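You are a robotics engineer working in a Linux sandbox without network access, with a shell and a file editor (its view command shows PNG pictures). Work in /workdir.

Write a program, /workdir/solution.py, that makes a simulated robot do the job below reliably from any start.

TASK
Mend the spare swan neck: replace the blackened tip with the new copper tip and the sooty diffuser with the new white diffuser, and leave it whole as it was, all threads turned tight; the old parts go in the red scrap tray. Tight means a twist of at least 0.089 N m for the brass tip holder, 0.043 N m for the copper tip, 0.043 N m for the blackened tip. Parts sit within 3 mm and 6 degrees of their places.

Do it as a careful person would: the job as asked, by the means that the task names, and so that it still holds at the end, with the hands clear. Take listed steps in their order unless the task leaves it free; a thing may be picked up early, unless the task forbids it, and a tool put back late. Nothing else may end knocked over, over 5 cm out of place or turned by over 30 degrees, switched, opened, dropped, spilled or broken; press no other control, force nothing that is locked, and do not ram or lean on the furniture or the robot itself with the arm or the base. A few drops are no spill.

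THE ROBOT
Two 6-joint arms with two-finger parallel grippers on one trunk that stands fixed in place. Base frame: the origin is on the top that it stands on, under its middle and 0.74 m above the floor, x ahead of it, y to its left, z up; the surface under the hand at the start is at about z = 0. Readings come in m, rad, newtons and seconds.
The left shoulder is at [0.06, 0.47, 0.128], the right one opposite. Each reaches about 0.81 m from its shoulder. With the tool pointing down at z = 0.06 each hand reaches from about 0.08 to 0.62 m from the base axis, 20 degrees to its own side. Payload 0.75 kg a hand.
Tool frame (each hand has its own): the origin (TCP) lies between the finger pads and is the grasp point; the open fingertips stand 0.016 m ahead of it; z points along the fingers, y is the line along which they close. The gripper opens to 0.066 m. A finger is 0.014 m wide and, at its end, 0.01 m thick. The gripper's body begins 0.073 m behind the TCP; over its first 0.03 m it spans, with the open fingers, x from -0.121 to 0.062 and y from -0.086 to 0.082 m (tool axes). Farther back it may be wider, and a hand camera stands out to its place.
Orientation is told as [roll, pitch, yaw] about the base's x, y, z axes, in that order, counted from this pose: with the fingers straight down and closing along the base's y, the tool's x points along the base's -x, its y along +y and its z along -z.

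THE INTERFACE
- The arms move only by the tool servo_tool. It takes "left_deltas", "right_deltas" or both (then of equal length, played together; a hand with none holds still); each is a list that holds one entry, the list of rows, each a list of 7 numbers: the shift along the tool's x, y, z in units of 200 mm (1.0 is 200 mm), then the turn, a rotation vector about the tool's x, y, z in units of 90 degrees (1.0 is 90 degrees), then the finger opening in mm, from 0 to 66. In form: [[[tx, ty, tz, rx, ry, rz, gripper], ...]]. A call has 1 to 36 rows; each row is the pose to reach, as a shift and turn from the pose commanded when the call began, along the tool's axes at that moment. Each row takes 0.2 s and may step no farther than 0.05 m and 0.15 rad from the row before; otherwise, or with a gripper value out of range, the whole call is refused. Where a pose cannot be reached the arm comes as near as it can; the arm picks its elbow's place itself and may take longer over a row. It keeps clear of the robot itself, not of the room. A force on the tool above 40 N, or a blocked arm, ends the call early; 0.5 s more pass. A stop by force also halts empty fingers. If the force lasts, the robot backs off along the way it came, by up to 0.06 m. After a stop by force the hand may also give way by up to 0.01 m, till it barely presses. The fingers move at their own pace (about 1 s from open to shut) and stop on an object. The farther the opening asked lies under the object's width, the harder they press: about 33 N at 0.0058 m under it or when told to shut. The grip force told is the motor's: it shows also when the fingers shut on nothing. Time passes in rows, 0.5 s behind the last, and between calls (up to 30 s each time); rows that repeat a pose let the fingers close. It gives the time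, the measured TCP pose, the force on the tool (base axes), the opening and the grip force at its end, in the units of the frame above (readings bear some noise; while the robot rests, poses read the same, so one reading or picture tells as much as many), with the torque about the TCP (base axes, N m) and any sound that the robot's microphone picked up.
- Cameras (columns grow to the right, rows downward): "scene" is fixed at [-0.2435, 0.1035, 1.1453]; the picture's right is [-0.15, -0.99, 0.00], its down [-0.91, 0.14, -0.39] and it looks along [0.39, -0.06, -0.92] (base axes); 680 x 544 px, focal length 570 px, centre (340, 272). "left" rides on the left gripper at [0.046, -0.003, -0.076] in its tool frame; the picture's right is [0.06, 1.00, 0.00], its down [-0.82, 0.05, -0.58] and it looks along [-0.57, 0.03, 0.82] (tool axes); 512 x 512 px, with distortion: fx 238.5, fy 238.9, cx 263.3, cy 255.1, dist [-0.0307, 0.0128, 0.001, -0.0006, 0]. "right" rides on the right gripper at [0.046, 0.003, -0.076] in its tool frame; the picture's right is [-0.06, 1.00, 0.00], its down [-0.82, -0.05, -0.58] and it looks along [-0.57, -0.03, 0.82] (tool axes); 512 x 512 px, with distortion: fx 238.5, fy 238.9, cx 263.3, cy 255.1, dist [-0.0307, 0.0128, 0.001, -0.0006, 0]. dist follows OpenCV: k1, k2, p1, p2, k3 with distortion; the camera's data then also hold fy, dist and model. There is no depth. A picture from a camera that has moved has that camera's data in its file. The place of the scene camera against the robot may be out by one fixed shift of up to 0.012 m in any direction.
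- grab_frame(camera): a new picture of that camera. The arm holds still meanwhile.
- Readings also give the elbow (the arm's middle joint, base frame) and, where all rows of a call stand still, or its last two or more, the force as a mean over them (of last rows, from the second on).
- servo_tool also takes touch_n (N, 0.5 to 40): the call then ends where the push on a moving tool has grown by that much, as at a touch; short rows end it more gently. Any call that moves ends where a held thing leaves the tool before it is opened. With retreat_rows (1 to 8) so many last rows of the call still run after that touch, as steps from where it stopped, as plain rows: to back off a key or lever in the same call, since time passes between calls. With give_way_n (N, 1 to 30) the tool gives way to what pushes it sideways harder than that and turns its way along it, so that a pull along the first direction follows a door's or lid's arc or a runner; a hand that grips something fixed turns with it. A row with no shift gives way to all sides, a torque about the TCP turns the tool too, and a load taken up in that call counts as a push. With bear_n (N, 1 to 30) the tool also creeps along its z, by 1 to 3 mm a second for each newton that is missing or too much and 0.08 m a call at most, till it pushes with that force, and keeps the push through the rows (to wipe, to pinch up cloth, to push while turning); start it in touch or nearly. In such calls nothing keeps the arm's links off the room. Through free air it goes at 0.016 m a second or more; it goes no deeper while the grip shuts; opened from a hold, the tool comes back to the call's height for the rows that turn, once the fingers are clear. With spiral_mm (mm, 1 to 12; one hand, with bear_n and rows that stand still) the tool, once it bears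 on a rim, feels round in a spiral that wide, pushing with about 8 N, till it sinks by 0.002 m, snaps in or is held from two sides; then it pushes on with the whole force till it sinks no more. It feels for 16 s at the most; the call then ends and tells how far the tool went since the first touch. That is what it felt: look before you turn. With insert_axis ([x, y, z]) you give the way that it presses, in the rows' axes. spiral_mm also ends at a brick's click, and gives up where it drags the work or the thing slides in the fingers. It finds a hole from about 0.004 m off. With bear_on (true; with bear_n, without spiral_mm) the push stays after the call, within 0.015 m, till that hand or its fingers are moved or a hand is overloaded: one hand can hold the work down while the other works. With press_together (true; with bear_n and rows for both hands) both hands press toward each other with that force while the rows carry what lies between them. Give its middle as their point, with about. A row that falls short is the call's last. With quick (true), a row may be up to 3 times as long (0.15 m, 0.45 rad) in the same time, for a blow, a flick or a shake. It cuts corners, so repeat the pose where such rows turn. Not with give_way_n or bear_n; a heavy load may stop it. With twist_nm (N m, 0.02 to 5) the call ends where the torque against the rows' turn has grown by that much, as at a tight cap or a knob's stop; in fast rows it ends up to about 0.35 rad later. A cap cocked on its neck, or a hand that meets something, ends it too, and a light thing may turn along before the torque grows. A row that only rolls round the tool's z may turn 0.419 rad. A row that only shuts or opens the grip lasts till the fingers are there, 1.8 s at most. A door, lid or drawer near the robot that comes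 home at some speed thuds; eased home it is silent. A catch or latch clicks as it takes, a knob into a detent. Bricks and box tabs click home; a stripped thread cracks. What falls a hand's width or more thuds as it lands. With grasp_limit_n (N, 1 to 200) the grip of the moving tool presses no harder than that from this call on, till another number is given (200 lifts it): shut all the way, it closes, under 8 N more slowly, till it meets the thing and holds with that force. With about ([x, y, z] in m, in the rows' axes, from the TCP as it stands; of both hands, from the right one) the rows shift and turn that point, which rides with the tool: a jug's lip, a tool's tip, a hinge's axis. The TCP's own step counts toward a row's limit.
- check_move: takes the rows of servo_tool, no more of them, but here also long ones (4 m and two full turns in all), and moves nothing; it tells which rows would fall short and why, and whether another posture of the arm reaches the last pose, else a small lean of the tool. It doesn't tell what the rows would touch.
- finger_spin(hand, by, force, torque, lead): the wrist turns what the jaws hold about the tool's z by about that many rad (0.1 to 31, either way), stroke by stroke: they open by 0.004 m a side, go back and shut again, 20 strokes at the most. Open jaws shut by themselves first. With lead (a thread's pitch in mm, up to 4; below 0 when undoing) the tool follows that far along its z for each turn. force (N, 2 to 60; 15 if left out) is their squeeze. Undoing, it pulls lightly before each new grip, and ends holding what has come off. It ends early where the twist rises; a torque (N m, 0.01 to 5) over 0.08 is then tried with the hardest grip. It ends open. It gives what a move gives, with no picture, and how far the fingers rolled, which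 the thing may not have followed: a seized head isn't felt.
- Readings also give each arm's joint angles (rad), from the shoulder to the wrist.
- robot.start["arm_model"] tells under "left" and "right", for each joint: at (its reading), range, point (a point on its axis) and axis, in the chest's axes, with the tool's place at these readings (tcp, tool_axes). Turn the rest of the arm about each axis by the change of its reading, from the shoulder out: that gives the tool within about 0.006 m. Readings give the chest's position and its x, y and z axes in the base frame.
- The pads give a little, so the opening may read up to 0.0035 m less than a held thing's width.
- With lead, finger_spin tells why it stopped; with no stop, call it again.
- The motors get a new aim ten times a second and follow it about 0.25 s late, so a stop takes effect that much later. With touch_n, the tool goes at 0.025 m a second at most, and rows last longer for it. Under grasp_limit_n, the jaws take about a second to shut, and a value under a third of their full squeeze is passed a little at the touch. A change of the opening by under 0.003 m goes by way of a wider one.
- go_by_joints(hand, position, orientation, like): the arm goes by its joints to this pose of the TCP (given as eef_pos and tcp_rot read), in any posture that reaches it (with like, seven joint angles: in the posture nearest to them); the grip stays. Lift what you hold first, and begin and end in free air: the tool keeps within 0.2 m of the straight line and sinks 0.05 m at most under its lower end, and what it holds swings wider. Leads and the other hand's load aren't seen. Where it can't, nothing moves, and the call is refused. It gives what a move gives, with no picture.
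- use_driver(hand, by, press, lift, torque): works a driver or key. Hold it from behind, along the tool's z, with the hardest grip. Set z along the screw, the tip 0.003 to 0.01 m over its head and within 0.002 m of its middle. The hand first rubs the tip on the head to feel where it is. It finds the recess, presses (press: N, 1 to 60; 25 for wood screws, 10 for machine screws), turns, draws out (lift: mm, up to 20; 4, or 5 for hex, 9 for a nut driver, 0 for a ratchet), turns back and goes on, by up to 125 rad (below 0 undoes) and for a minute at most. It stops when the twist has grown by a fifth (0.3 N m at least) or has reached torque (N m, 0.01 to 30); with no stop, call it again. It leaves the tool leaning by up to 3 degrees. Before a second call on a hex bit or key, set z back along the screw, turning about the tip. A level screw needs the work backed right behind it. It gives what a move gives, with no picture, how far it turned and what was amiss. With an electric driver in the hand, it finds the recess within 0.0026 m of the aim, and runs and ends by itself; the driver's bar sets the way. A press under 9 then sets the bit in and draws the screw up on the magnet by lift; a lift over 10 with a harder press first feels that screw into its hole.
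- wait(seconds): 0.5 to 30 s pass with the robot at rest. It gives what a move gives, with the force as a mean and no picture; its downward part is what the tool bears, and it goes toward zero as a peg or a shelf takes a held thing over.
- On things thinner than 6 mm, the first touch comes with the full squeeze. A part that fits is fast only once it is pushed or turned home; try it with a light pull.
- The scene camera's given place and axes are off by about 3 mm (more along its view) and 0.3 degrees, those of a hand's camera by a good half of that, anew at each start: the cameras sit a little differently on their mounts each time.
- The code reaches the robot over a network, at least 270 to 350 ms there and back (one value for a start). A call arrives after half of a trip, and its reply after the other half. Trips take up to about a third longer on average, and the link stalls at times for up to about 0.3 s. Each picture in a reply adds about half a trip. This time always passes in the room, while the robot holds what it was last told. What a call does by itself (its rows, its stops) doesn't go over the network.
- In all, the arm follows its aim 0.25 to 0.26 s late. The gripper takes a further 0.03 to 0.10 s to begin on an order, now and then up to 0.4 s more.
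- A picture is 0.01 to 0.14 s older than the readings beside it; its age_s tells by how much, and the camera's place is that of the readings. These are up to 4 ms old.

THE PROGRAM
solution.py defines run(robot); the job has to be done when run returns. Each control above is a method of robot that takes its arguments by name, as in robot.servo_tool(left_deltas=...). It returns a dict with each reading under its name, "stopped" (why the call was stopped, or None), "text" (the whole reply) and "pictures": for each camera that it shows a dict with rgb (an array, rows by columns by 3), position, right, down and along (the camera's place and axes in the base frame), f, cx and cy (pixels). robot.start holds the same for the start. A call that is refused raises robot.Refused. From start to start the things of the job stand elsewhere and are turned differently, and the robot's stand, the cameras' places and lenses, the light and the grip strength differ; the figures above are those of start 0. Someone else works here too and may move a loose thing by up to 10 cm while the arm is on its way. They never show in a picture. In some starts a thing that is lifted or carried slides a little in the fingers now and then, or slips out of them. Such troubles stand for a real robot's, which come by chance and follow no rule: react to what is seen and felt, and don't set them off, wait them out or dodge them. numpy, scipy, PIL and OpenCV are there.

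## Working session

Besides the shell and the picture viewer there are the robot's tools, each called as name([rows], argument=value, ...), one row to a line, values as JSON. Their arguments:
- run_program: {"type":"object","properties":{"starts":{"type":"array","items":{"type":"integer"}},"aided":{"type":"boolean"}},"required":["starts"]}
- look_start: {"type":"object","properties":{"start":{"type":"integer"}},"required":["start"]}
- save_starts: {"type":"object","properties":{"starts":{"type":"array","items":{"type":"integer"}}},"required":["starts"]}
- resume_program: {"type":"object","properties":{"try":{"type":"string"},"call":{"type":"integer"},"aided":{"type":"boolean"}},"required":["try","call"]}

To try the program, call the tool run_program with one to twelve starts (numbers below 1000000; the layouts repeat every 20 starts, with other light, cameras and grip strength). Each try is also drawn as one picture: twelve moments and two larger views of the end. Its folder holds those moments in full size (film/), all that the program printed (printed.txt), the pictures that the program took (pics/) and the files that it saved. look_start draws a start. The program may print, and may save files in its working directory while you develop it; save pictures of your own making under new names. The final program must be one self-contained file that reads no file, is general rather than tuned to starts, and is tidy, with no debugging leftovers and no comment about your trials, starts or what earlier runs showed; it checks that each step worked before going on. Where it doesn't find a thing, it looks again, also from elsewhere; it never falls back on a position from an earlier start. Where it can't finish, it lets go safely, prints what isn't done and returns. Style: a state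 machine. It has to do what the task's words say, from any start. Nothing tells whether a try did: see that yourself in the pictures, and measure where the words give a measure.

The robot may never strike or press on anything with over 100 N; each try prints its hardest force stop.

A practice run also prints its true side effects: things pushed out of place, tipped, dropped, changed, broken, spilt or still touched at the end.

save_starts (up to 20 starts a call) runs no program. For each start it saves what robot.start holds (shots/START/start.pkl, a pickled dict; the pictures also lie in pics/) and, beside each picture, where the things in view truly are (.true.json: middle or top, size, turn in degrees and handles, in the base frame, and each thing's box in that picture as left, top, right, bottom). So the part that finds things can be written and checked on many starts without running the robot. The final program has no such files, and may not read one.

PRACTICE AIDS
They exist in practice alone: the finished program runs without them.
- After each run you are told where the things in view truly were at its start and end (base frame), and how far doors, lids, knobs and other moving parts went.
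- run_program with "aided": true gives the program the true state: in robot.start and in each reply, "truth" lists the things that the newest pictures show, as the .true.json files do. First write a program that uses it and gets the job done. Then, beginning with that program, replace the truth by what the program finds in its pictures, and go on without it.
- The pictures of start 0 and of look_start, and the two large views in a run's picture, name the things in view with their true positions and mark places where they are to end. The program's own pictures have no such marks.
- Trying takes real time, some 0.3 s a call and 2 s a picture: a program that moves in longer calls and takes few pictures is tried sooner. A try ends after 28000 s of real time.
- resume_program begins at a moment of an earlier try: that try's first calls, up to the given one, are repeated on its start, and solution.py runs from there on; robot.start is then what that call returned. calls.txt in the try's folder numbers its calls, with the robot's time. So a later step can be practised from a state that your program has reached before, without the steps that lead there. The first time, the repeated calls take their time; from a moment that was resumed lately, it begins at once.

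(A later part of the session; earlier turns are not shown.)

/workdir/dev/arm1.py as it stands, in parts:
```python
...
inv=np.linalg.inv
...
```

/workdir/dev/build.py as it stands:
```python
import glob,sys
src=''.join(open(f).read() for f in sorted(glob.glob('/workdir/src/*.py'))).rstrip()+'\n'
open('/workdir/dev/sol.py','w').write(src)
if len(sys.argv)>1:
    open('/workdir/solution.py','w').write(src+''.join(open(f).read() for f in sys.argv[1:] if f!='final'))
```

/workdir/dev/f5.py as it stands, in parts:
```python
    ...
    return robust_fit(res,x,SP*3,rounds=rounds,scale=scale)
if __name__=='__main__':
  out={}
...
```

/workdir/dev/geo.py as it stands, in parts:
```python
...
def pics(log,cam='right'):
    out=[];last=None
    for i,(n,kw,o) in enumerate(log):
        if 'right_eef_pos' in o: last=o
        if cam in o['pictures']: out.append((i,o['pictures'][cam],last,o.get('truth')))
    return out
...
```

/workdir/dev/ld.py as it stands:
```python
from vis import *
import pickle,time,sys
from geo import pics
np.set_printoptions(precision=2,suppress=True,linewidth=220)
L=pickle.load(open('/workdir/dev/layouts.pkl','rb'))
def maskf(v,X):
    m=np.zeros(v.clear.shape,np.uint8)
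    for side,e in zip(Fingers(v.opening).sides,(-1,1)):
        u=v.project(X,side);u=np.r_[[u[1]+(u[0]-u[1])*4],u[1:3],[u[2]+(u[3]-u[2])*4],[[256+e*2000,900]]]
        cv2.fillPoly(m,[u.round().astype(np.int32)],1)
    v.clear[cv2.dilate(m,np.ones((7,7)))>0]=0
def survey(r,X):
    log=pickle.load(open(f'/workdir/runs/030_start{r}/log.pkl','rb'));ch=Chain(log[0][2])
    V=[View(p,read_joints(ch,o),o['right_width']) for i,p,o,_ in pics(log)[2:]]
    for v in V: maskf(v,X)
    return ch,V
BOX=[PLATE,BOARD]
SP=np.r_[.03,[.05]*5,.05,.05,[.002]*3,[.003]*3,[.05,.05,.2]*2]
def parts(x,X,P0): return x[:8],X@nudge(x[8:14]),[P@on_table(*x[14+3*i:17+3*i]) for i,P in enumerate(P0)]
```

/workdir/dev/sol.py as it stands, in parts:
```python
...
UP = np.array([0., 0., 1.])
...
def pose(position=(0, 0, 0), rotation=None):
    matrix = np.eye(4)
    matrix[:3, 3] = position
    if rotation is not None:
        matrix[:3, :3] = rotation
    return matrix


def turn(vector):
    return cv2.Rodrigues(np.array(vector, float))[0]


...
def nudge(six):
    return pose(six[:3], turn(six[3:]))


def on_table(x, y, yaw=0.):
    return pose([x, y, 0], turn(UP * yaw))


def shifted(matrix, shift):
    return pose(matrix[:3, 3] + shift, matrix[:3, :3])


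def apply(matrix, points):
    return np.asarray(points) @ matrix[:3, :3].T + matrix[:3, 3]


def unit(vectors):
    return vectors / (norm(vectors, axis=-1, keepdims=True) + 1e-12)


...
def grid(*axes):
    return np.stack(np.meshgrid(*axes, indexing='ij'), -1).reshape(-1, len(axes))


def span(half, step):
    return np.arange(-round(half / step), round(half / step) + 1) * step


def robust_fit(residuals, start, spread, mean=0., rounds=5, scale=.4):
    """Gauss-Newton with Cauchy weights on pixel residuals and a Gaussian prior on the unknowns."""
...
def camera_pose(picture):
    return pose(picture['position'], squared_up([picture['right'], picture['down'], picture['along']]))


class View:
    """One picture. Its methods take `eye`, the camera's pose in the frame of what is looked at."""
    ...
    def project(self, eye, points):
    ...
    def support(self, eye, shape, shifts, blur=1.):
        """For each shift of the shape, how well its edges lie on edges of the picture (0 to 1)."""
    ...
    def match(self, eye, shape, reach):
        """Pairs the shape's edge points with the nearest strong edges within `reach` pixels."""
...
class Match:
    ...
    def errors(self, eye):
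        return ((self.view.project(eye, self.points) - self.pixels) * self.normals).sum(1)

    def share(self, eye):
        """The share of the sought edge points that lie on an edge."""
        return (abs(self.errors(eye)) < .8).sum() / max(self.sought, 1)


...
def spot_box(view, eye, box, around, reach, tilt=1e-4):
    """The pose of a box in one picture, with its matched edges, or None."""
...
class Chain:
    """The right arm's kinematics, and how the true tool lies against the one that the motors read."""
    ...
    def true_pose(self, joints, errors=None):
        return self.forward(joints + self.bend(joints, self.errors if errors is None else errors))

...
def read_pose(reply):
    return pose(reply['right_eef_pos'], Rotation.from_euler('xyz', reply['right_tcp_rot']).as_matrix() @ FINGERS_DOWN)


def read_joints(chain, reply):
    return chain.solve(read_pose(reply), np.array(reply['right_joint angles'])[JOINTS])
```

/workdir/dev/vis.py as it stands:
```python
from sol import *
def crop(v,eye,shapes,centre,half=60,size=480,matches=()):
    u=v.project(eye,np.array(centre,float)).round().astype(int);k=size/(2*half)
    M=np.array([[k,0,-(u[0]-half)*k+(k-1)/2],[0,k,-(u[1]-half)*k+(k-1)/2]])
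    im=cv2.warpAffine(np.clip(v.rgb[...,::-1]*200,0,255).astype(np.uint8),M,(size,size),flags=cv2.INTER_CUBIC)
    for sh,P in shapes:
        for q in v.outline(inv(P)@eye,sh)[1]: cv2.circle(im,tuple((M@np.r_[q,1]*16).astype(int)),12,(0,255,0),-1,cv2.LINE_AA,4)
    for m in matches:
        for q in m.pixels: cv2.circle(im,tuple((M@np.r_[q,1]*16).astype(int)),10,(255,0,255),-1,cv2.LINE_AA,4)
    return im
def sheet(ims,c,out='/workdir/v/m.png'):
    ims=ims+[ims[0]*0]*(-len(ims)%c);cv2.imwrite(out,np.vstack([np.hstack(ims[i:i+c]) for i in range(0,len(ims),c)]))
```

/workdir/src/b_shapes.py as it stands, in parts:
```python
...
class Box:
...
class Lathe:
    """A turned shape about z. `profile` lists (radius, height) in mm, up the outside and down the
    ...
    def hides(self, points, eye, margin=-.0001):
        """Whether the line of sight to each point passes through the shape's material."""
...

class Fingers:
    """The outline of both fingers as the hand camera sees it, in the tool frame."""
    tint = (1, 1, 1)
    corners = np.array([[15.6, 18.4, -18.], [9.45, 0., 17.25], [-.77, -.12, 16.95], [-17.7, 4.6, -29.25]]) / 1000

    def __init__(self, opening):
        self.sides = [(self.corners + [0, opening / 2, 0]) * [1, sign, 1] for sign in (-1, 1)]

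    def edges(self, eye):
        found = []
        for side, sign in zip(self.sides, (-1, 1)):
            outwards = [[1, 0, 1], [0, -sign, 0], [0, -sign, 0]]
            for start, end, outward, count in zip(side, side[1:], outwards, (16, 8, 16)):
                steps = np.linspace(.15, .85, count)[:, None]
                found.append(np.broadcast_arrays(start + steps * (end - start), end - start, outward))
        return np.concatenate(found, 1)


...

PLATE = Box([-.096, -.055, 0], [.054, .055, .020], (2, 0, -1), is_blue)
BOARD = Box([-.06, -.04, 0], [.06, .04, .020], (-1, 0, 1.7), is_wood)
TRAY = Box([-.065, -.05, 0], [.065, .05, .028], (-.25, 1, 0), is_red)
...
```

```bash
cd /workdir/dev; cat > t12.py <<'E'
from ld import *
C=pickle.load(open('cal1.pkl','rb'));ims=[]
SH=Lathe([(14,0),(14,60),(11.5,84),(9,84),(12,60),(12,0)],(2,3),(0,1))
for r in (9,25):
    X,y,E,P,Q=C[r];ch,V=survey(r,X)
    for k in (5,6,8,9,16,17):
        ims.append(crop(V[k],E[k],[(SH,Q[0])],apply(Q[0],[0,0,.06]),half=(35 if k<7 else 60 if k<16 else 100),size=480))
sheet(ims,4)
E
python3 t12.py
```

```text
(no output)
```

View /workdir/v/m.png

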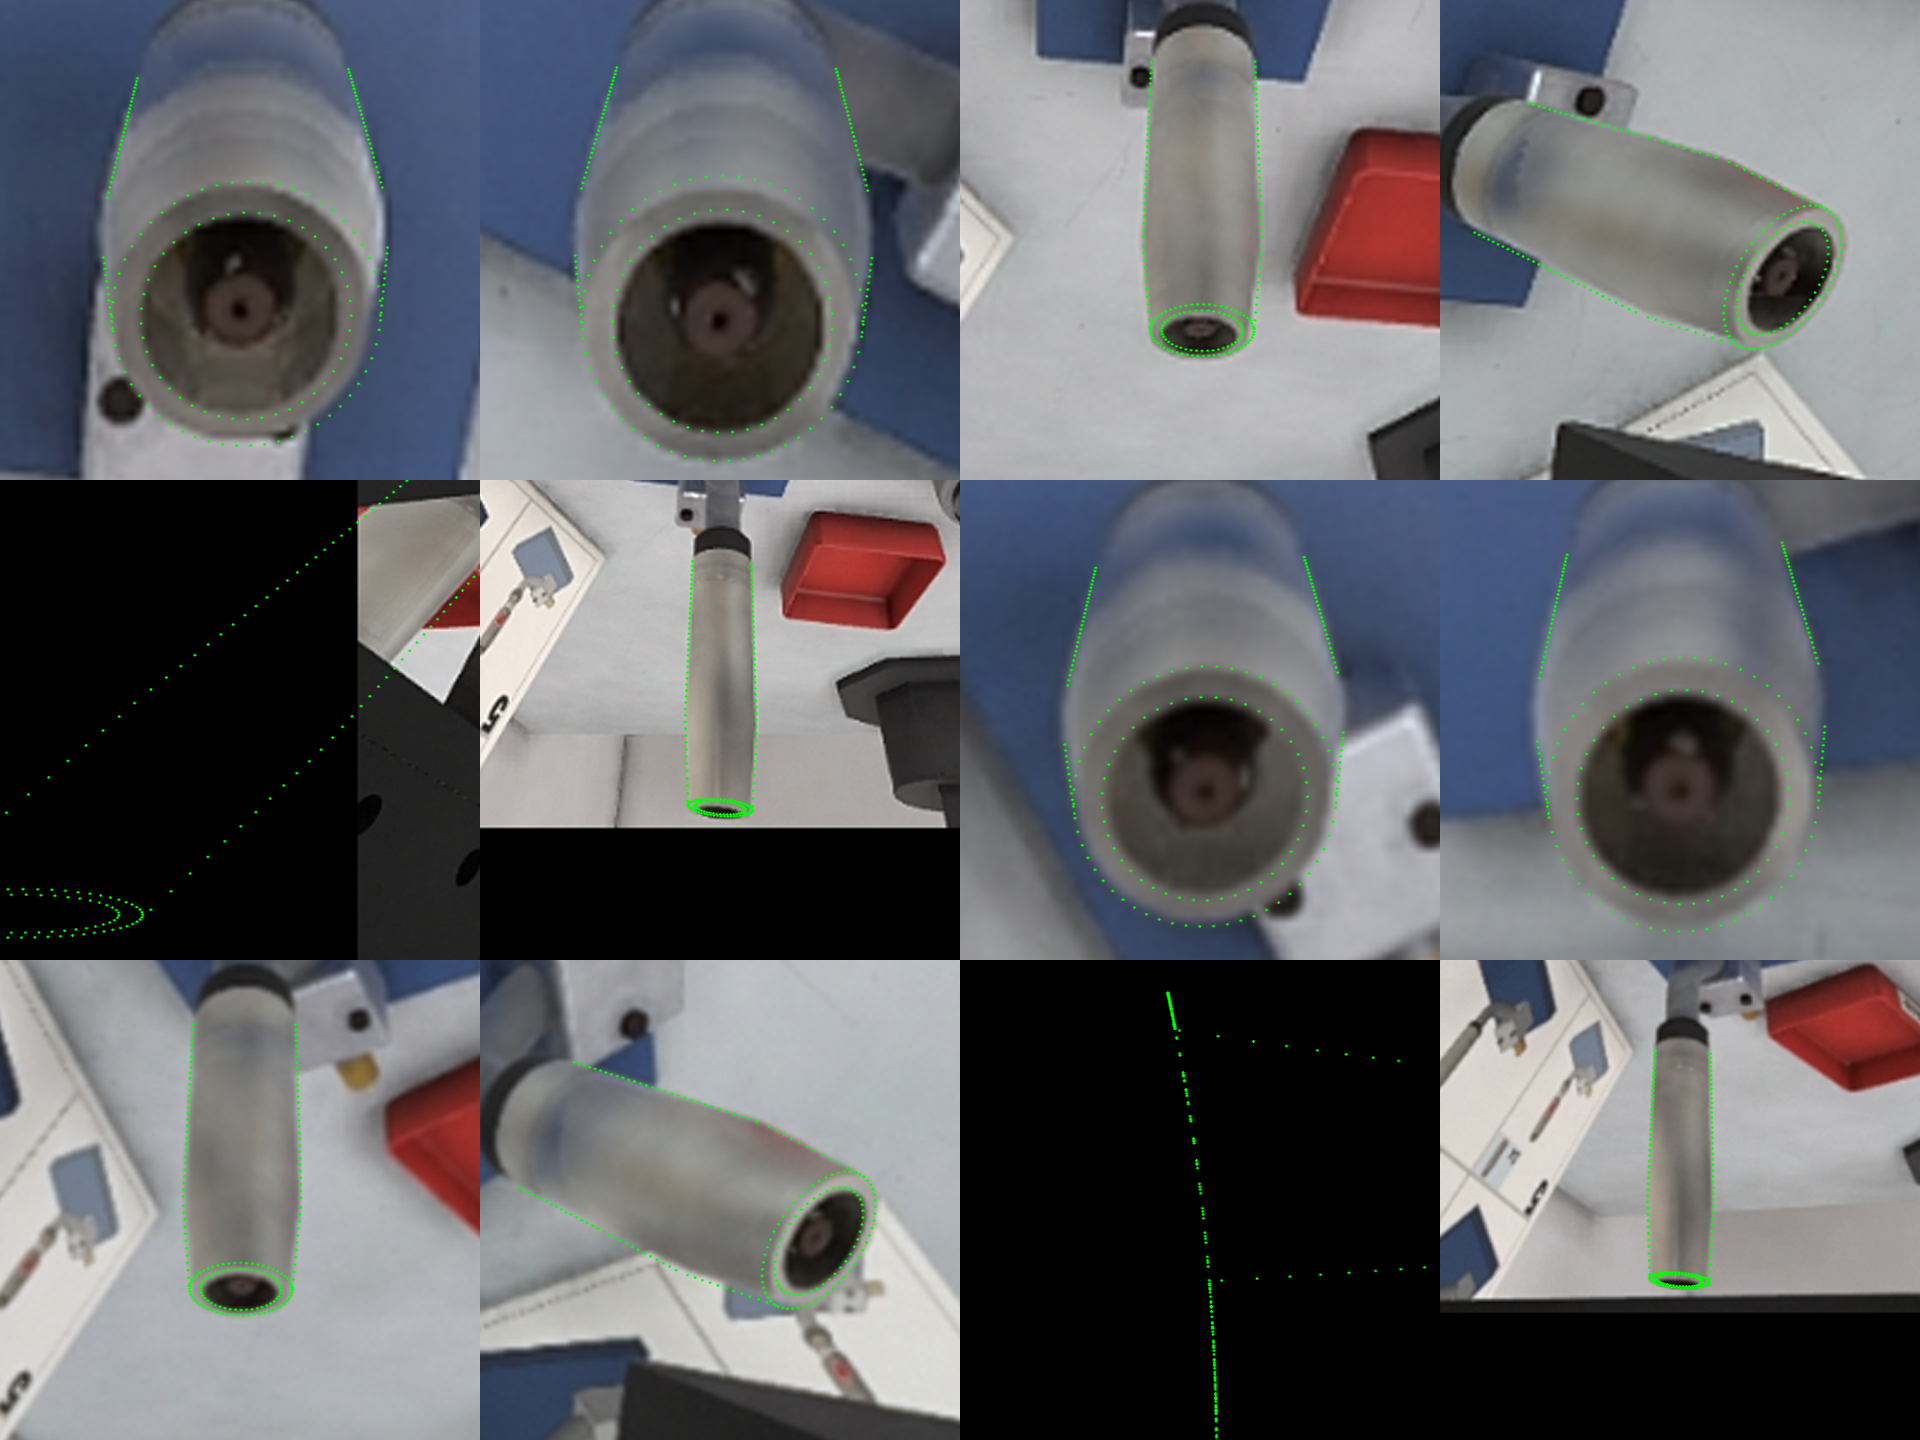

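```bash
cd /workdir/dev; cat >> ld.py <<'E'
def bary(sh,pts):
    p=np.c_[norm(pts[:,:2],axis=1),pts[:,2]];A=sh.profile[:-1];d=sh.profile[1:]-A
    f=(((p[:,None]-A)*d).sum(2)/(d*d).sum(1)).clip(0,1);j=norm(A+f[...,None]*d-p[:,None],axis=2).argmin(1);f=f[np.arange(len(p)),j]
    W=np.zeros((len(p),len(sh.profile)));W[np.arange(len(p)),j]=1-f;W[np.arange(len(p)),j+1]=f
    return W,unit(pts[:,:2])
def morph(b,prof):
    p=b[0]@prof;return np.c_[b[1]*p[:,:1],p[:,1]]
def err(m,eye,pts): return ((m.view.project(eye,pts)-m.pixels)*m.normals).sum(1)
E
cat > f8.py <<'E'
from ld import *
R=pickle.load(open('cal0.pkl','rb'));C=pickle.load(open('cal1.pkl','rb'));G=[]
SH=Lathe([(13.5,0),(13.5,60),(11,84),(8.3,84),(12,60),(12,0)],(2,3),(0,1))
DF=Lathe([(10,0),(10,16),(5,16),(5,0)],(1,2),(0,))
out={}
for r,(X,P0,x) in list(R.items())[::2]:
    ch,V=survey(r,X);fing=[v.match(X,Fingers(v.opening),2) for v in V[::3]];T=L[r%20]
    def geo(m,b,g):
        B=BOX[b];g=g[4*b:4*b+4];s=(m.points-(B.low+B.high)/2)/(B.high-B.low)
        return m.points+s*[g[0],g[1],0]+np.outer((s[:,2]+.5)*g[2]+(.5-s[:,2])*g[3],UP)
    def eyes(y):
        e,M,P=parts(y[:20],X,P0);return [shifted(ch.true_pose(v.joints,e),UP*y[28])@M for v in V],M,P
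    e,M,P=parts(x,X,P0);sgn=np.sign(apply(inv(P[1]),T['white diffuser']['centre'])[0])
    def places(y,P): return [P[0]@pose([y[29],y[30],.112]),P[1]@pose([sgn*.028+y[31],y[32],.02])]
    def prof(y):
        a=SH.profile.copy();a[:4,0]+=y[33:37];a[1,1]+=y[37];b=DF.profile.copy();b[:2,0]+=y[38];b[2,0]+=y[39];b[1:3,1]+=y[40];return a,b
    def res(y,sep=False):
        E,M,P=eyes(y);Q=places(y,P);pr=prof(y)
        r=[err(m,inv(P[b])@E[k],geo(m,b,y[20:])) for k,b,m in O]+[err(m,inv(Q[b])@E[k],morph(w,pr[b])) for (k,b,m),w in zip(O2,W)]
        return r if sep else np.concatenate(r+[m.errors(M) for m in fing])
    y=np.r_[C[r][1],np.zeros(8)]
    for w in (3,2,2):
        E,M,P=eyes(y);Q=places(y,P)
        O=[(k,b,v.match(inv(P[b])@E[k],BOX[b],w)) for k,v in enumerate(V) for b in(0,1)]
        O2=[(k,b,v.match(inv(Q[b])@E[k],(SH,DF)[b],w)) for k,v in enumerate(V) for b in(0,1)];W=[bary((SH,DF)[b],m.points) for k,b,m in O2]
        y=robust_fit(res,y,np.r_[SP*3,[.01]*21],rounds=2,scale=w/5)
    G.append(y[20:]);E,M,P=eyes(y);out[r]=(X,y,E,P,places(y,P))
    print(r,np.degrees(y[:8]),y[8:11]*1000,y[20:28]*1000,y[28:33]*1000,y[33:]*1000);print('    ',' '.join('%.2f'%np.median(abs(e)) if len(e)>30 else '-' for e in res(y,True)))
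    print('    ',[(apply(Q[b],[0,0,0])[:2]-T[n]['centre'][:2])*1000 for b,n in enumerate(('nickel gas shroud','white diffuser'))])
print(np.median(G,0)*1000,np.std(G,0)*1000)
pickle.dump(out,open('cal2.pkl','wb'))
E
time python3 -u f8.py
```

```text
1 [-0.16  1.11 -0.16 -1.73  0.8  -1.08 -1.43 -0.31] [-0.11 -0.38  0.04] [ 0.3   0.04 -1.39  3.86  0.84  1.08 -2.2   1.11] [ 1.3  -0.08  0.31 -0.02  0.15] [ 0.26  0.32 -0.04 -0.06 -1.19 -0.18 -0.67 -1.21]
     0.19 0.22 0.36 0.27 0.19 0.25 0.22 0.11 0.21 0.13 0.10 - 0.08 0.14 0.22 0.25 0.55 1.34 0.24 0.19 0.14 0.18 0.16 0.32 0.18 0.25 0.28 0.28 - 0.20 0.23 0.15 0.83 0.15 0.35 0.20 0.30 0.15 0.20 0.14 0.25 0.27 0.40 - 0.41 0.11 0.34 - 0.18 0.10 0.41 0.29 0.58 - 0.58 0.12 0.47 0.12 0.39 0.25 0.33 0.16 - 0.19 - 0.22 0.25 0.12 - 0.22 0.40 0.14
     [array([ 2.75, -0.84]), array([-0.05, -0.54])]
7 [-0.5   0.6  -0.87  1.99 -2.18 -1.03 -1.4   0.98] [ 0.03 -0.58  0.13] [-0.53 -0.27 -0.52  3.76  1.12  1.57 -1.82  2.81] [ 0.52 -1.22 -0.63 -0.01  0.61] [ 0.19  0.34 -0.07  0.05  0.13 -0.27 -0.5  -0.72]
     0.21 0.26 0.16 0.22 0.22 0.24 0.21 0.12 0.22 0.33 0.11 - 0.17 0.38 0.20 0.19 0.42 - 0.22 0.25 0.11 0.16 0.19 0.11 0.10 0.21 0.25 0.20 0.16 0.18 0.15 0.27 0.55 0.18 0.26 0.17 0.31 0.10 0.73 0.13 0.30 0.17 0.25 - 0.26 0.30 0.26 - 0.30 0.13 0.23 0.14 0.55 - 0.56 0.10 0.26 0.15 0.33 - 0.22 0.23 - 0.17 - 0.33 0.34 0.14 - 0.28 0.38 0.23
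     [array([7.07, 3.36]), array([8.12, 2.03])]
10 [-0.81  0.19 -0.99  3.28  0.92  0.58 -0.39  1.86] [-0.26 -0.09 -0.16] [-0.85 -0.74  0.86  3.83  1.13  1.44 -1.5   2.72] [ 1.63 -1.37 -0.55  0.13  0.42] [ 0.23  0.34 -0.04  0.01 -1.81 -0.24 -0.55 -0.33]
     0.33 0.37 0.15 0.28 0.29 0.31 0.11 0.09 0.29 0.24 0.17 - 0.23 0.28 0.31 0.31 0.24 - 0.39 0.52 0.15 0.16 0.22 0.13 0.18 0.30 0.27 0.19 0.50 0.27 0.25 0.18 0.17 0.27 0.36 0.19 0.54 0.13 - 0.08 0.28 0.16 0.29 0.13 0.27 0.26 0.25 - 0.46 0.16 0.40 - 0.41 - 0.60 0.26 0.25 0.33 0.27 0.12 0.48 0.32 - 0.19 - 0.38 0.50 0.20 - 0.29 0.60 0.12
     [array([-3.98,  4.99]), array([-2.23,  4.07])]
13 [-0.99  0.28 -0.16  4.8   0.64 -1.57 -1.05 -0.6 ] [-0.19 -0.46  0.08] [ 0.47  0.52 -2.01  3.    1.41  1.44 -2.78  1.28] [ 2.58 -1.99 -0.47  0.16  0.45] [ 0.27  0.27 -0.06  0.   -0.59 -0.25 -0.52 -1.58]
     0.24 0.20 0.21 0.21 0.28 0.29 0.21 0.12 0.12 0.25 0.29 - 0.15 0.20 0.16 0.19 0.20 - 0.39 0.41 0.20 0.22 0.16 0.15 0.16 0.21 0.10 0.14 0.44 0.21 0.49 0.12 1.76 0.12 0.32 0.15 0.26 0.12 - 0.10 0.13 0.19 0.21 0.19 0.28 0.21 0.50 - 0.51 0.14 0.42 - 0.39 - 0.48 0.25 0.33 - 0.35 0.22 0.22 0.17 - 0.09 - 0.29 0.71 0.29 - 0.21 0.45 0.14
     [array([-5.02,  7.1 ]), array([-3.76,  6.14])]
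16 [-0.51  0.62 -1.03 -0.82  0.94 -1.48 -1.25  2.18] [-0.13 -0.02  0.03] [-0.09 -0.11 -0.87  3.06  1.    1.15 -1.91  0.93] [ 1.24 -0.84 -0.79 -0.02  0.43] [ 0.21  0.35 -0.08  0.08 -1.13 -0.29 -0.43 -1.16]
     0.12 0.19 0.16 0.38 0.16 0.18 0.15 0.10 0.22 0.20 0.16 0.20 0.17 0.28 0.20 0.23 0.20 0.20 0.26 0.25 0.34 0.35 0.32 0.18 0.23 0.19 0.24 0.18 0.30 0.18 0.21 0.17 0.47 0.18 0.09 0.23 0.35 0.10 0.46 0.16 0.34 0.10 0.21 0.16 0.18 0.20 0.35 - 0.27 0.17 0.26 - 0.41 0.25 0.46 0.18 0.33 0.30 0.29 0.10 0.22 0.10 - 0.15 - 0.16 0.40 0.27 - 0.15 0.40 0.11
     [array([ 2.63, -1.39]), array([ 0.71, -0.7 ])]
25 [-0.32  1.15 -1.03 -3.36  0.88 -1.64 -1.6   1.62] [-0.4  -0.28 -0.18] [-0.37 -0.44 -0.54  3.35  1.37  1.56 -2.17  1.97] [ 1.43 -0.83 -0.17 -0.15  0.49] [ 0.22  0.3  -0.06  0.01 -1.27 -0.24 -0.52 -1.11]
     0.20 0.20 0.10 0.33 0.26 0.12 0.19 0.09 0.31 0.31 0.19 - 0.21 0.22 0.30 0.14 0.23 0.18 0.27 0.23 0.20 0.13 0.21 0.26 0.10 0.24 0.31 0.28 0.26 0.17 0.22 0.17 0.15 0.18 0.27 0.25 0.28 0.10 0.80 0.13 0.15 0.10 0.20 0.14 0.56 0.30 0.29 - 0.37 0.13 0.25 - 0.31 - 0.62 0.20 0.29 - 0.35 0.29 0.27 0.25 - 0.22 - 0.25 0.46 0.14 - 0.22 0.40 0.21
     [array([ 7.23, -5.17]), array([ 3.87, -3.89])]
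[-0.23 -0.19 -0.7   3.56  1.12  1.44 -2.04  1.63  1.37 -1.03 -0.51 -0.01  0.44  0.22  0.33 -0.06  0.01 -1.16 -0.25 -0.52 -1.14] [0.46 0.4  0.89 0.36 0.2  0.19 0.39 0.75 0.61 0.58 0.36 0.1  0.14 0.03 0.03 0.02 0.05 0.61 0.04 0.07 0.4 ]
real	0m45.879s
user	0m49.617s
sys	0m0.196s
```

```bash
cd /workdir/dev; cat f2.py; cat s2.py | head -30; for r in 004_start2 008_start2 016_start2 017_start2 020_start2 024_start2 025_start2 026_start2 028_start2 029_start2; do python3 - <<E
import pickle,numpy as np
from geo import *
try:
    log=pickle.load(open('../runs/$r/log.pkl','rb'))
    print('$r',[(i,round(o['right_eef_pos'][2]*1000),round(o['right_width']*1000)) for i,p,o,_ in pics(log) if o])
except Exception as e: print('$r',e)
E
done
```

```text
from sol import *
import pickle,time
from geo import pics,toolT
np.set_printoptions(precision=2,suppress=True,linewidth=200)
S=(1, 3, 7, 9, 10, 11, 13, 14, 16, 19, 25, 38)
D={}
for r in S:
    log=pickle.load(open(f'../runs/030_start{r}/log.pkl','rb'));P=pics(log)
    D[r]=(inv(toolT(P[0][2]))@camera_pose(P[0][1]),[View(p,None,o['right_width']) for i,p,o,T in P[1:2]+P[2::4]])
H={}
for r,(X,V) in D.items():
    sh=grid(*[span(.006,.00075)]*3);t=time.time()
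    s=sum(v.support(X,Fingers(v.opening),sh,2) for v in V[:3]);H[r]=shifted(X,-sh[s.argmax()]);print(r,s.max()/3,-sh[s.argmax()]*1000,time.time()-t)
pr=np.array([.004]*3+[.003]*3)/2
for it,w in enumerate((4,3,3,2,2,2,2,2)):
    for r,(X,V) in D.items():
        M=[v.match(H[r],Fingers(v.opening),w) for v in V]
        x=robust_fit(lambda x:np.concatenate([m.errors(X@nudge(x)) for m in M])*.3,np.r_[(inv(X)@H[r])[:3,3],0,0,0],pr,scale=.12);H[r]=X@nudge(x)
        if it==7: print(r,np.mean([m.share(H[r]) for m in M]).round(2),np.median(abs(np.concatenate([m.errors(H[r]) for m in M]))).round(2),X[:3,3]*1000,H[r][:3,3]*1000,np.degrees(x[3:]))
    c0=Fingers.corners.copy();O=[]
    for r,(X,V) in D.items():
        for v in V:
            m=v.match(H[r],Fingers(v.opening),w);allp=Fingers(v.opening).edges(None)[0];idx=[norm(allp-p,axis=1).argmin() for p in m.points];O.append((r,v,m,idx))
    def res(x):
        Fingers.corners=c0+x.reshape(4,3)
        return np.concatenate([((v.project(H[r],Fingers(v.opening).edges(None)[0][idx])-m.pixels)*m.normals).sum(1) for r,v,m,idx in O])
    x=robust_fit(res,np.zeros(12),[.0003]*12,rounds=3);Fingers.corners=c0+x.reshape(4,3)
    d=np.mean([H[r][:3,3]-D[r][0][:3,3] for r in S],0);print(Fingers.corners.ravel()*1000,d*1000,np.mean([H[r][:3,3] for r in S],0)*1000)
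    d[1]=0;Fingers.corners-=d
    for r in S: H[r]=shifted(H[r],-d)
pickle.dump(H,open('fing.pkl','wb'))
MODEL={'at': [0.31817, -0.21712, 0.0, 1.39399, -0.00105, 1.97257, 0.31678], 'range': [[-3.05433, 3.05433], [-1.81514, 1.22173], [0.0, 0.0], [0.03491, 3.10669], [-3.05433, 3.05433], [-1.8326, 2.19911], [-3.05433, 3.05433]], 'point': [[0.06, -0.47, -0.048], [0.06, -0.47, 0.0], [0.06, -0.47, 0.0], [0.0539, -0.472, 0.3058], [0.2293, -0.4143, 0.3826], [0.317, -0.3854, 0.421], [0.3163, -0.3857, 0.3162]], 'axis': [[0.0, 0.0, 1.0], [-0.3128, 0.9498, 0.0], [0.0, 0.0, 0.0], [-0.3128, 0.9498, 0.0], [0.8771, 0.2888, 0.3838], [-0.3124, 0.95, -0.001], [-0.0071, -0.0034, -1.0]], 'slides': [False, False, False, False, False, False, False], 'tcp': [0.3157, -0.3861, 0.2212], 'tool_axes': [[-1.0, 0.0, 0.0063], [-0.0001, 1.0, -0.0034], [-0.0063, -0.0034, -1.0]]}
G=np.radians([-0.69,-0.28,0.45,0.12,0.61,-0.24,-0.32,-1.63])
N=np.array([.176,-.078,0])
004_start2 [(0, 349, 66), (8, 237, 66), (16, 237, 66), (24, 236, 66), (32, 236, 66), (40, 232, 66), (48, 236, 66), (56, 232, 66), (59, 233, 66), (62, 271, 66), (65, 263, 66), (68, 265, 66), (71, 255, 66), (74, 282, 66), (77, 231, 66), (80, 270, 66), (83, 261, 66), (86, 260, 66), (89, 273, 66), (92, 270, 66), (95, 231, 66), (98, 268, 66), (101, 266, 66), (104, 264, 66), (107, 258, 66), (110, 281, 66), (113, 236, 66), (116, 265, 66), (119, 268, 66), (122, 272, 66), (125, 252, 66), (128, 252, 66), (131, 199, 66), (134, 200, 66), (137, 142, 66), (140, 141, 66), (143, 102, 66), (146, 100, 66), (149, 96, 66), (152, 100, 66)]
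008_start2 [(0, 349, 66), (7, 163, 45), (9, 162, 27), (17, 191, 27), (19, 279, 27), (22, 68, 27), (24, 54, 27), (27, 145, 66), (31, 203, 66), (34, 186, 66), (37, 194, 66), (40, 221, 66)]
016_start2 [(0, 218, 66), (1, 218, 66), (11, 165, 14), (15, 165, 14), (19, 165, 14), (23, 165, 14), (27, 165, 14), (29, 165, 29), (39, 188, 9), (44, 188, 9), (49, 188, 8), (54, 188, 9), (59, 187, 9), (64, 187, 8), (69, 187, 8), (76, 192, 0), (80, 236, 0), (88, 242, 25), (100, 176, 12), (104, 176, 12), (108, 176, 12), (112, 175, 12), (116, 176, 12)]
017_start2 [(0, 186, 8)]
020_start2 [(7, 164, 14), (10, 164, 14), (13, 164, 14), (16, 164, 14), (19, 164, 14), (21, 165, 14), (26, 166, 14), (31, 167, 14), (36, 168, 13), (41, 169, 14), (43, 169, 14), (49, 170, 14), (51, 170, 14), (57, 172, 14), (59, 176, 14), (61, 196, 14), (63, 196, 14)]
024_start2 [(0, 177, 18), (1, 177, 18), (10, 149, 30), (12, 251, 30), (15, 79, 30), (17, 37, 30), (19, 37, 18), (21, 44, 18), (23, 70, 18), (27, 186, 18), (30, 168, 18), (33, 144, 18), (35, 144, 35), (39, 67, 35), (43, 23, 14), (47, 197, 14), (52, 169, 14), (54, 168, 14), (60, 167, 14), (66, 166, 14), (72, 165, 14), (78, 164, 14), (84, 164, 14), (89, 163, 14)]
025_start2 [(0, 164, 14), (1, 164, 14), (5, 164, 14), (8, 164, 14), (11, 164, 14), (14, 164, 14), (16, 164, 30), (20, 79, 30), (22, 25, 30), (24, 25, 8), (28, 216, 9), (35, 197, 9), (38, 192, 9), (40, 192, 9), (46, 191, 9), (52, 191, 8), (58, 190, 8), (64, 189, 9), (70, 189, 8), (73, 189, 8), (76, 189, 8), (79, 189, 8), (82, 189, 8), (85, 189, 8), (88, 189, 8), (91, 189, 8), (94, 189, 8), (97, 189, 8), (100, 189, 8), (103, 189, 8), (106, 189, 9), (109, 189, 9), (112, 189, 8), (115, 189, 8), (118, 189, 8), (121, 189, 8), (124, 189, 8), (127, 189, 8), (130, 189, 8), (133, 189, 8), (136, 189, 8), (139, 189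, 8)]
026_start2 [(0, 189, 8), (2, 189, 50), (7, 118, 50), (10, 53, 27), (14, 266, 0), (18, 333, 0), (21, 325, 0), (24, 322, 0), (27, 314, 0), (30, 304, 0), (33, 301, 0), (36, 305, 0), (39, 298, 0), (42, 301, 0), (45, 301, 0), (48, 292, 0), (51, 298, 0), (54, 290, 0), (58, 322, 50)]
028_start2 [(1, 53, 27), (4, 56, 27), (6, 58, 27), (8, 61, 27), (10, 63, 27), (12, 66, 27), (14, 68, 27), (16, 70, 27), (18, 73, 27), (20, 76, 27), (22, 78, 27), (24, 80, 27), (26, 82, 27)]
029_start2 [(1, 81, 26), (6, 266, 26), (8, 265, 26), (10, 254, 26), (12, 241, 26), (14, 220, 26), (16, 205, 26), (18, 196, 26), (20, 188, 26), (22, 186, 26), (24, 182, 26), (26, 179, 26), (28, 179, 26), (30, 176, 26), (32, 175, 26), (34, 174, 26), (38, 238, 50)]
```

```bash
cd /workdir; python3 - <<'E'
import re
p='src/b_shapes.py';s=open(p).read()
s=s.replace("PLATE = Box([-.096, -.055, 0], [.054, .055, .020]","PLATE = Box([-.095, -.055, .004], [.055, .055, .0195]").replace("BOARD = Box([-.06, -.04, 0], [.06, .04, .020]","BOARD = Box([-.0606, -.0407, .003], [.0606, .0407, .019]")
open(p,'w').write(s)
E
python3 dev/build.py; cd dev; cat > c2.py <<'E'
from ld import *
def logs(n): return pickle.load(open(f'/workdir/runs/{n}/log.pkl','rb'))
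SH=Lathe([(13.7,0),(13.8,59),(11,84),(8.3,84),(12,60),(12,0)],(2,3),(0,1))
if __name__=='__main__':
    log=logs('004_start2');ch=Chain(log[0][2]);P=pics(log);X=inv(read_pose(P[0][2]))@camera_pose(P[0][1])
    V=[View(p,read_joints(ch,o),o['right_width']) for i,p,o,_ in P[1:]]
    F=V[:3]+[View(p,None,o['right_width']) for i,p,o,_ in pics(logs('026_start2')) if i in(14,21,24)]
    sh=grid(*[span(.006,.00075)]*3);s=sum(v.support(X,Fingers(v.opening),sh,2) for v in F[:3]);X=shifted(X,-sh[s.argmax()]);print(sh[s.argmax()]*1000)
    for v in V: maskf(v,X)
    T=L[2];P0=[on_table(.176,-.078,np.radians(-143)),on_table(.167,-.255,np.radians(-92))]
    x=np.zeros(22);x[:8]=np.radians([-0.69,-0.28,0.45,0.12,0.61,-0.24,-0.32,-1.63]);O=[]
    def parts(x): return x[:8],X@nudge(x[8:14]),[P@pose(x[14+4*i:17+4*i],turn(UP*x[17+4*i])) for i,P in enumerate(P0)]
    def pl(P): return [P[0],P[1],P[0]@pose([0,0,.112])]
    for w in(7,5,3,2,2):
        e,M,P=parts(x);fing=[v.match(M,Fingers(v.opening),3) for v in F]
        O=[(k,b,v.match(inv(pl(P)[b])@ch.true_pose(v.joints,e)@M,(PLATE,BOARD,SH)[b],w)) for k,v in enumerate(V) for b in(0,1,2)]
        def res(x,sep=0):
            e,M,P=parts(x);E=[ch.true_pose(v.joints,e)@M for v in V];P=[inv(p) for p in pl(P)]
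            r=[m.errors(P[b]@E[k]) for k,b,m in O]+[m.errors(M) for m in fing]
            return r if sep else np.concatenate(r)
        x=robust_fit(res,x,3*np.r_[SP[:14],[.05,.05,.002,.2]*2],rounds=3,scale=w/5)
    print(np.degrees(x[:8]),x[8:]*1000);print(' '.join('%.2f'%np.median(abs(e)) if len(e)>30 else '-' for e in res(x,1)))
    e,M,P=parts(x);ch.errors=e;pickle.dump((ch,M,P),open('cal_s2.pkl','wb'))
E
python3 c2.py; cat > t12.py <<'E'
from c2 import *
ch,M,P=pickle.load(open('cal_s2.pkl','rb'));ims=[]
for n,I in (('008_start2',(31,34,37,40)),('016_start2',(76,88)),('020_start2',(61,)),('024_start2',(10,12,27,35,47))):
    for i,p,o,T in pics(logs(n)):
        if i in I:
            v=View(p,read_joints(ch,o),o['right_width']);E=ch.true_pose(v.joints)@M
            ims.append(crop(v,E,[],apply(P[0],[0,0,.15]),half=65,size=480))
sheet(ims,4)
E
python3 t12.py
```

```text
[0. 0. 0.]
[-0.12  0.    0.21  0.09  0.72 -0.1  -1.32 -0.35] [-0.84  0.25 -0.48  0.45  4.17 -0.72  3.25 -1.51 -1.67  3.64  0.83 -2.23 -2.3   1.96]
0.43 0.59 0.29 0.30 0.18 0.20 0.36 0.34 0.21 0.51 - 0.43 0.39 0.24 0.26 0.25 0.11 0.23 0.13 0.42 0.28 0.25 0.24 0.15 0.19 0.42 0.35 0.19 0.37 0.82 0.15 0.25 0.37 0.14 0.23 0.64 0.09 0.31 0.36 0.32 0.30 0.73 0.06 0.13 0.77 0.17 0.20 0.68 0.23 0.27 0.86 0.40 0.34 0.38 0.66 0.38 0.77 0.24 0.40 0.15 0.14 0.15 0.49 0.23 0.13 0.23 0.08 0.20 0.33 0.13 0.11 0.38 0.29 0.28 0.52 0.51 0.26 0.62 0.15 0.11 0.40 0.21 0.20 0.41 0.45 0.14 0.71 0.30 0.38 0.55 0.32 0.64 - 0.22 0.43 0.52 0.31 0.40 - 1.18 0.19 1.39 1.07 0.49 - 0.96 0.52 1.90 1.08 0.53 - 0.44 0.19 - - 0.18 - 0.18 0.19 0.18 2.19 2.19 2.19
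```

View /workdir/v/m.png

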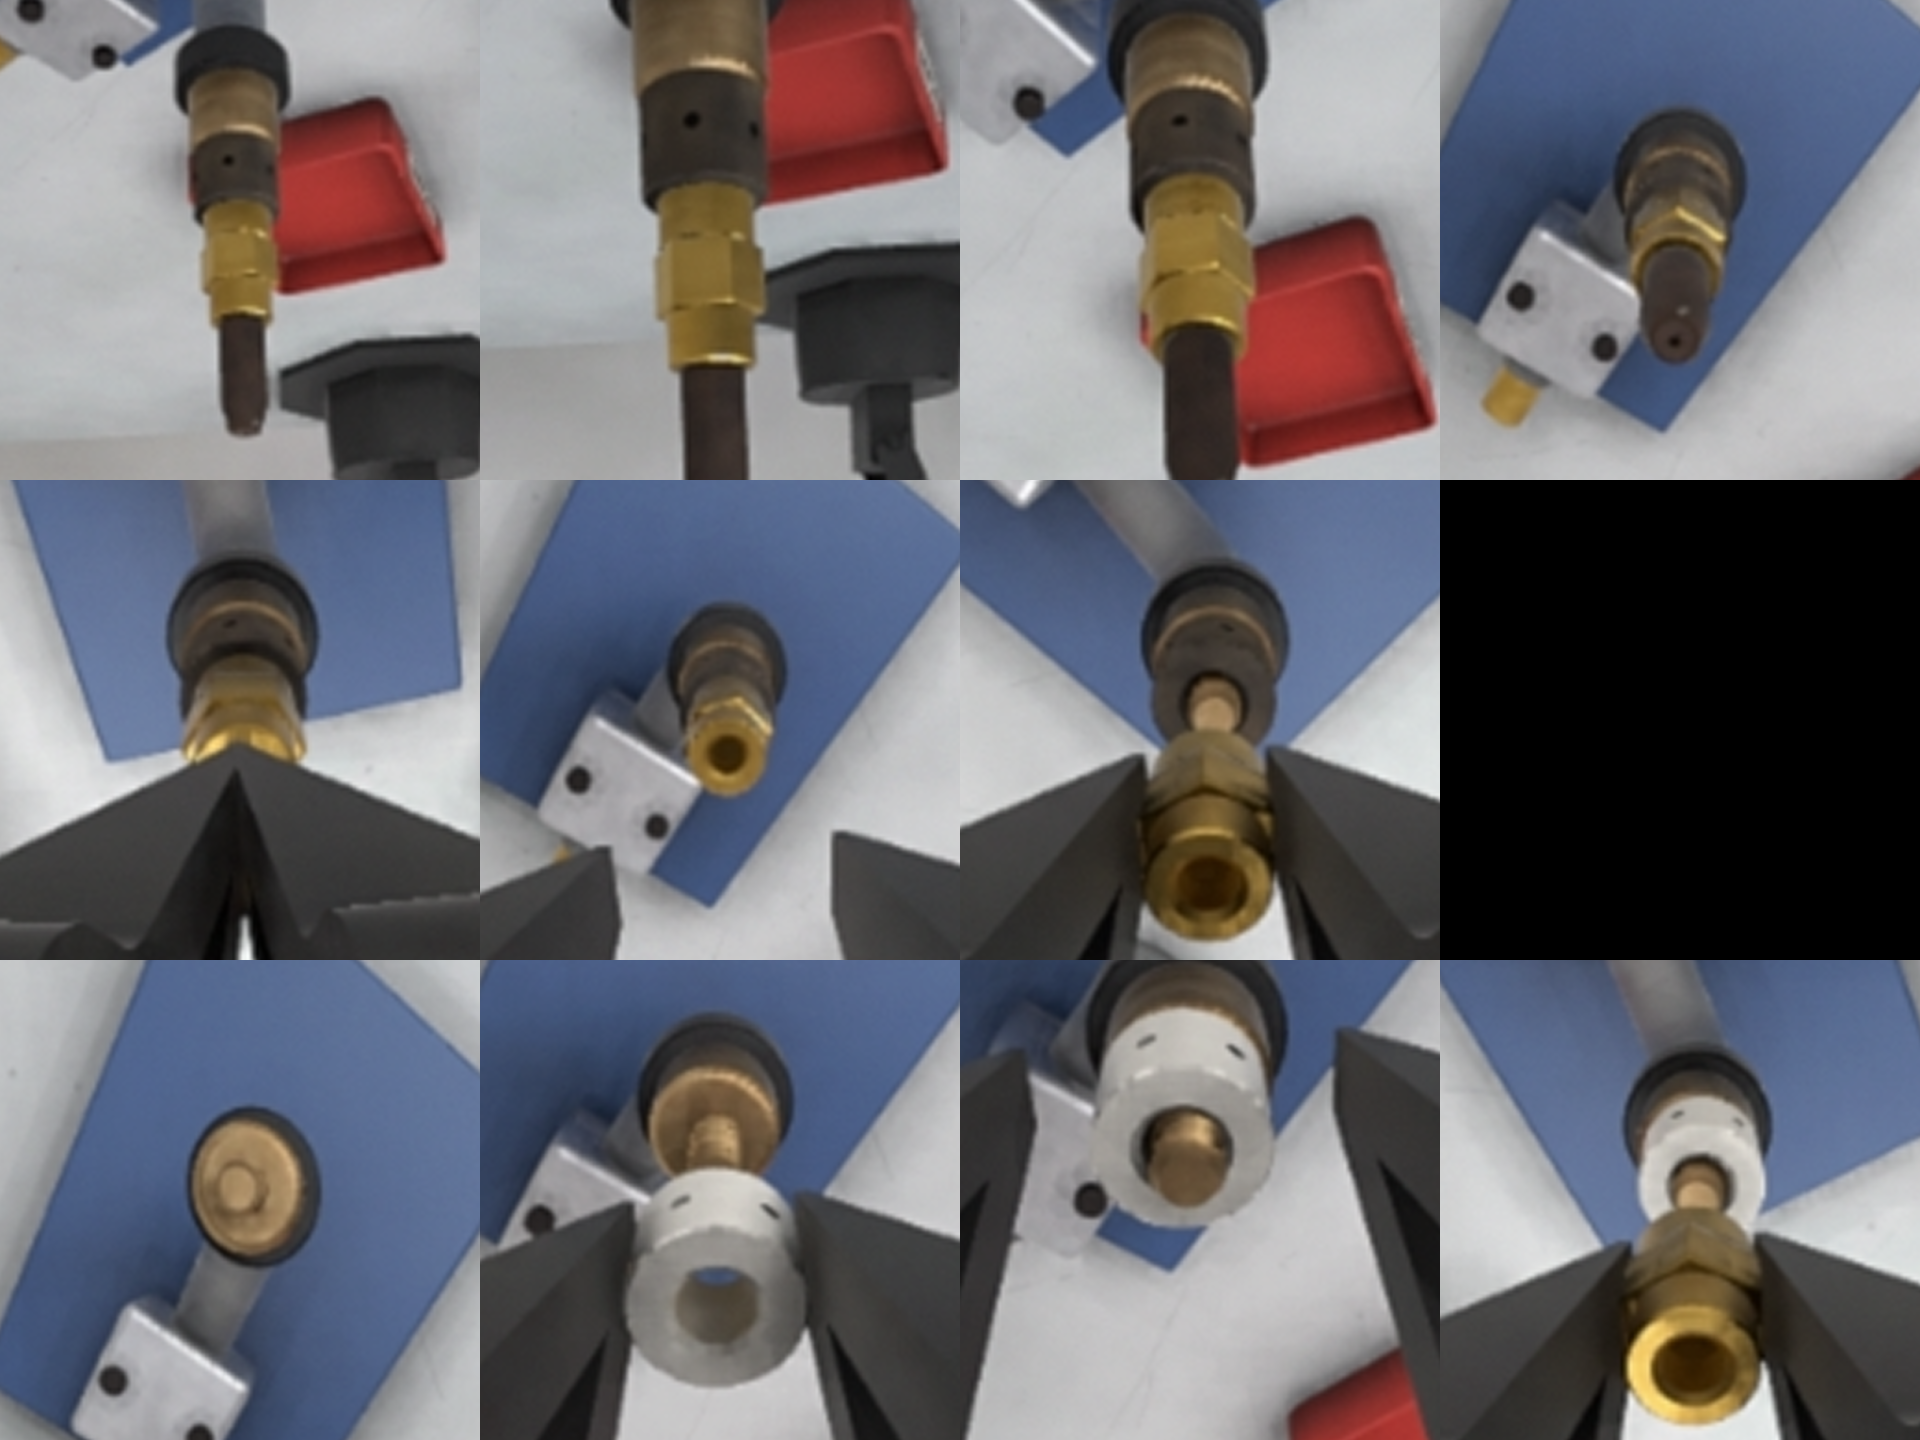

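```bash
cd /workdir; python3 - <<'E'
p='src/b_shapes.py';s=open(p).read()
s=s.replace('''class Fingers:''','''class Stack:
    """Turned shapes on one axis, each with the height of its foot."""
    tint = None

    def __init__(self, *layers):
        self.layers = layers

    def edges(self, eye):
        found = []
        for shape, height in self.layers:
            edges = shape.edges(eye - UP * height)
            edges[0] += UP * height
            hidden = np.zeros(edges.shape[1], bool)
            for other, level in self.layers:
                if other is not shape:
                    hidden |= other.hides(edges[0] - UP * level, eye - UP * level)
            found.append(edges[:, ~hidden])
        return np.concatenate(found, 1)


class Fingers:''')
open(p,'w').write(s)
E
python3 dev/build.py; cd dev; cat > m1.py <<'E'
from c2 import *
NECK=Lathe([(13,103),(13,112),(10.2,112),(10.2,128),(4,128),(4,150),(0,150),(0,103)],(0,1,3,5),(0,2,4))
DIF=Lathe([(10,0),(10,16),(4.7,16),(4.7,0)],(0,1,2),(0,))
HOL=Lathe([(7,0),(7,8),(8,8),(8,18),(7,18),(7,26),(3.7,26),(3.7,0)],(0,5,6),(0,4))
TIP=Lathe([(3,0),(3,6),(5,6),(5,25),(3.5,30),(0,30),(0,0)],(2,4),(0,2,3))
def stack(n): return Stack(*[(NECK,0),(DIF,.128),(HOL,.144),(TIP,.164)][:n])
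def fitp(V,sh,P,spread,reaches=(4,3,2,1.5)):
    x=np.zeros(6)
    for w in reaches:
        M=[v.match(inv(P@nudge(x))@v.eye,sh,w) for v in V]
        x=robust_fit(lambda y:np.concatenate([m.errors(inv(P@nudge(y))@m.view.eye) for m in M]),x,np.array(spread)+1e-6,rounds=3,scale=w/5)
    P=P@nudge(x);return P,M,[m.share(inv(P)@m.view.eye) for m in M]
ch,M,P=pickle.load(open('cal_s2.pkl','rb'))
def views(n,I):
    out=[]
    for i,p,o,T in pics(logs(n)):
        if i in I:
            v=View(p,read_joints(ch,o),o['right_width']);v.tool=ch.true_pose(v.joints);v.eye=v.tool@M;maskf(v,M);out.append(v)
    return out
if __name__=='__main__':
  ims=[]
  for n,I,k in (('008_start2',(31,34,37,40),4),('016_start2',(88,),3),('024_start2',(12,),1),('024_start2',(35,),2)):
    V=views(n,I);Q=P[0]
    if k<4: Q=spot_box(V[0],V[0].eye,PLATE,P[0][:3,3],.03)[0] if k!=2 else Q;Q[2,3]=P[0][2,3]
    Q,_,s=fitp(V,stack(k),Q,[.005,.005,.002*(k==4),0,0,0],(7,5,3,2));print(Q[:3,3]*1000,s)
    ims+=[crop(v,v.eye,[(stack(k),Q)],apply(Q,[0,0,.15 if k>2 else .135]),half=80 if k==4 else 50,size=640) for v in V]
  sheet(ims[1:],3)
E
python3 m1.py
```

```text
[173.73 -78.76  -1.95] [np.float64(0.6790123456790124), np.float64(0.32710280373831774), np.float64(0.43037974683544306), np.float64(0.3979591836734694)]
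[171.44 -79.    -1.67] [np.float64(0.5756457564575646)]
[172.19 -80.02  -1.67] [np.float64(0.5693069306930693)]
[173.52 -81.81  -1.67] [np.float64(0.5019305019305019)]
```

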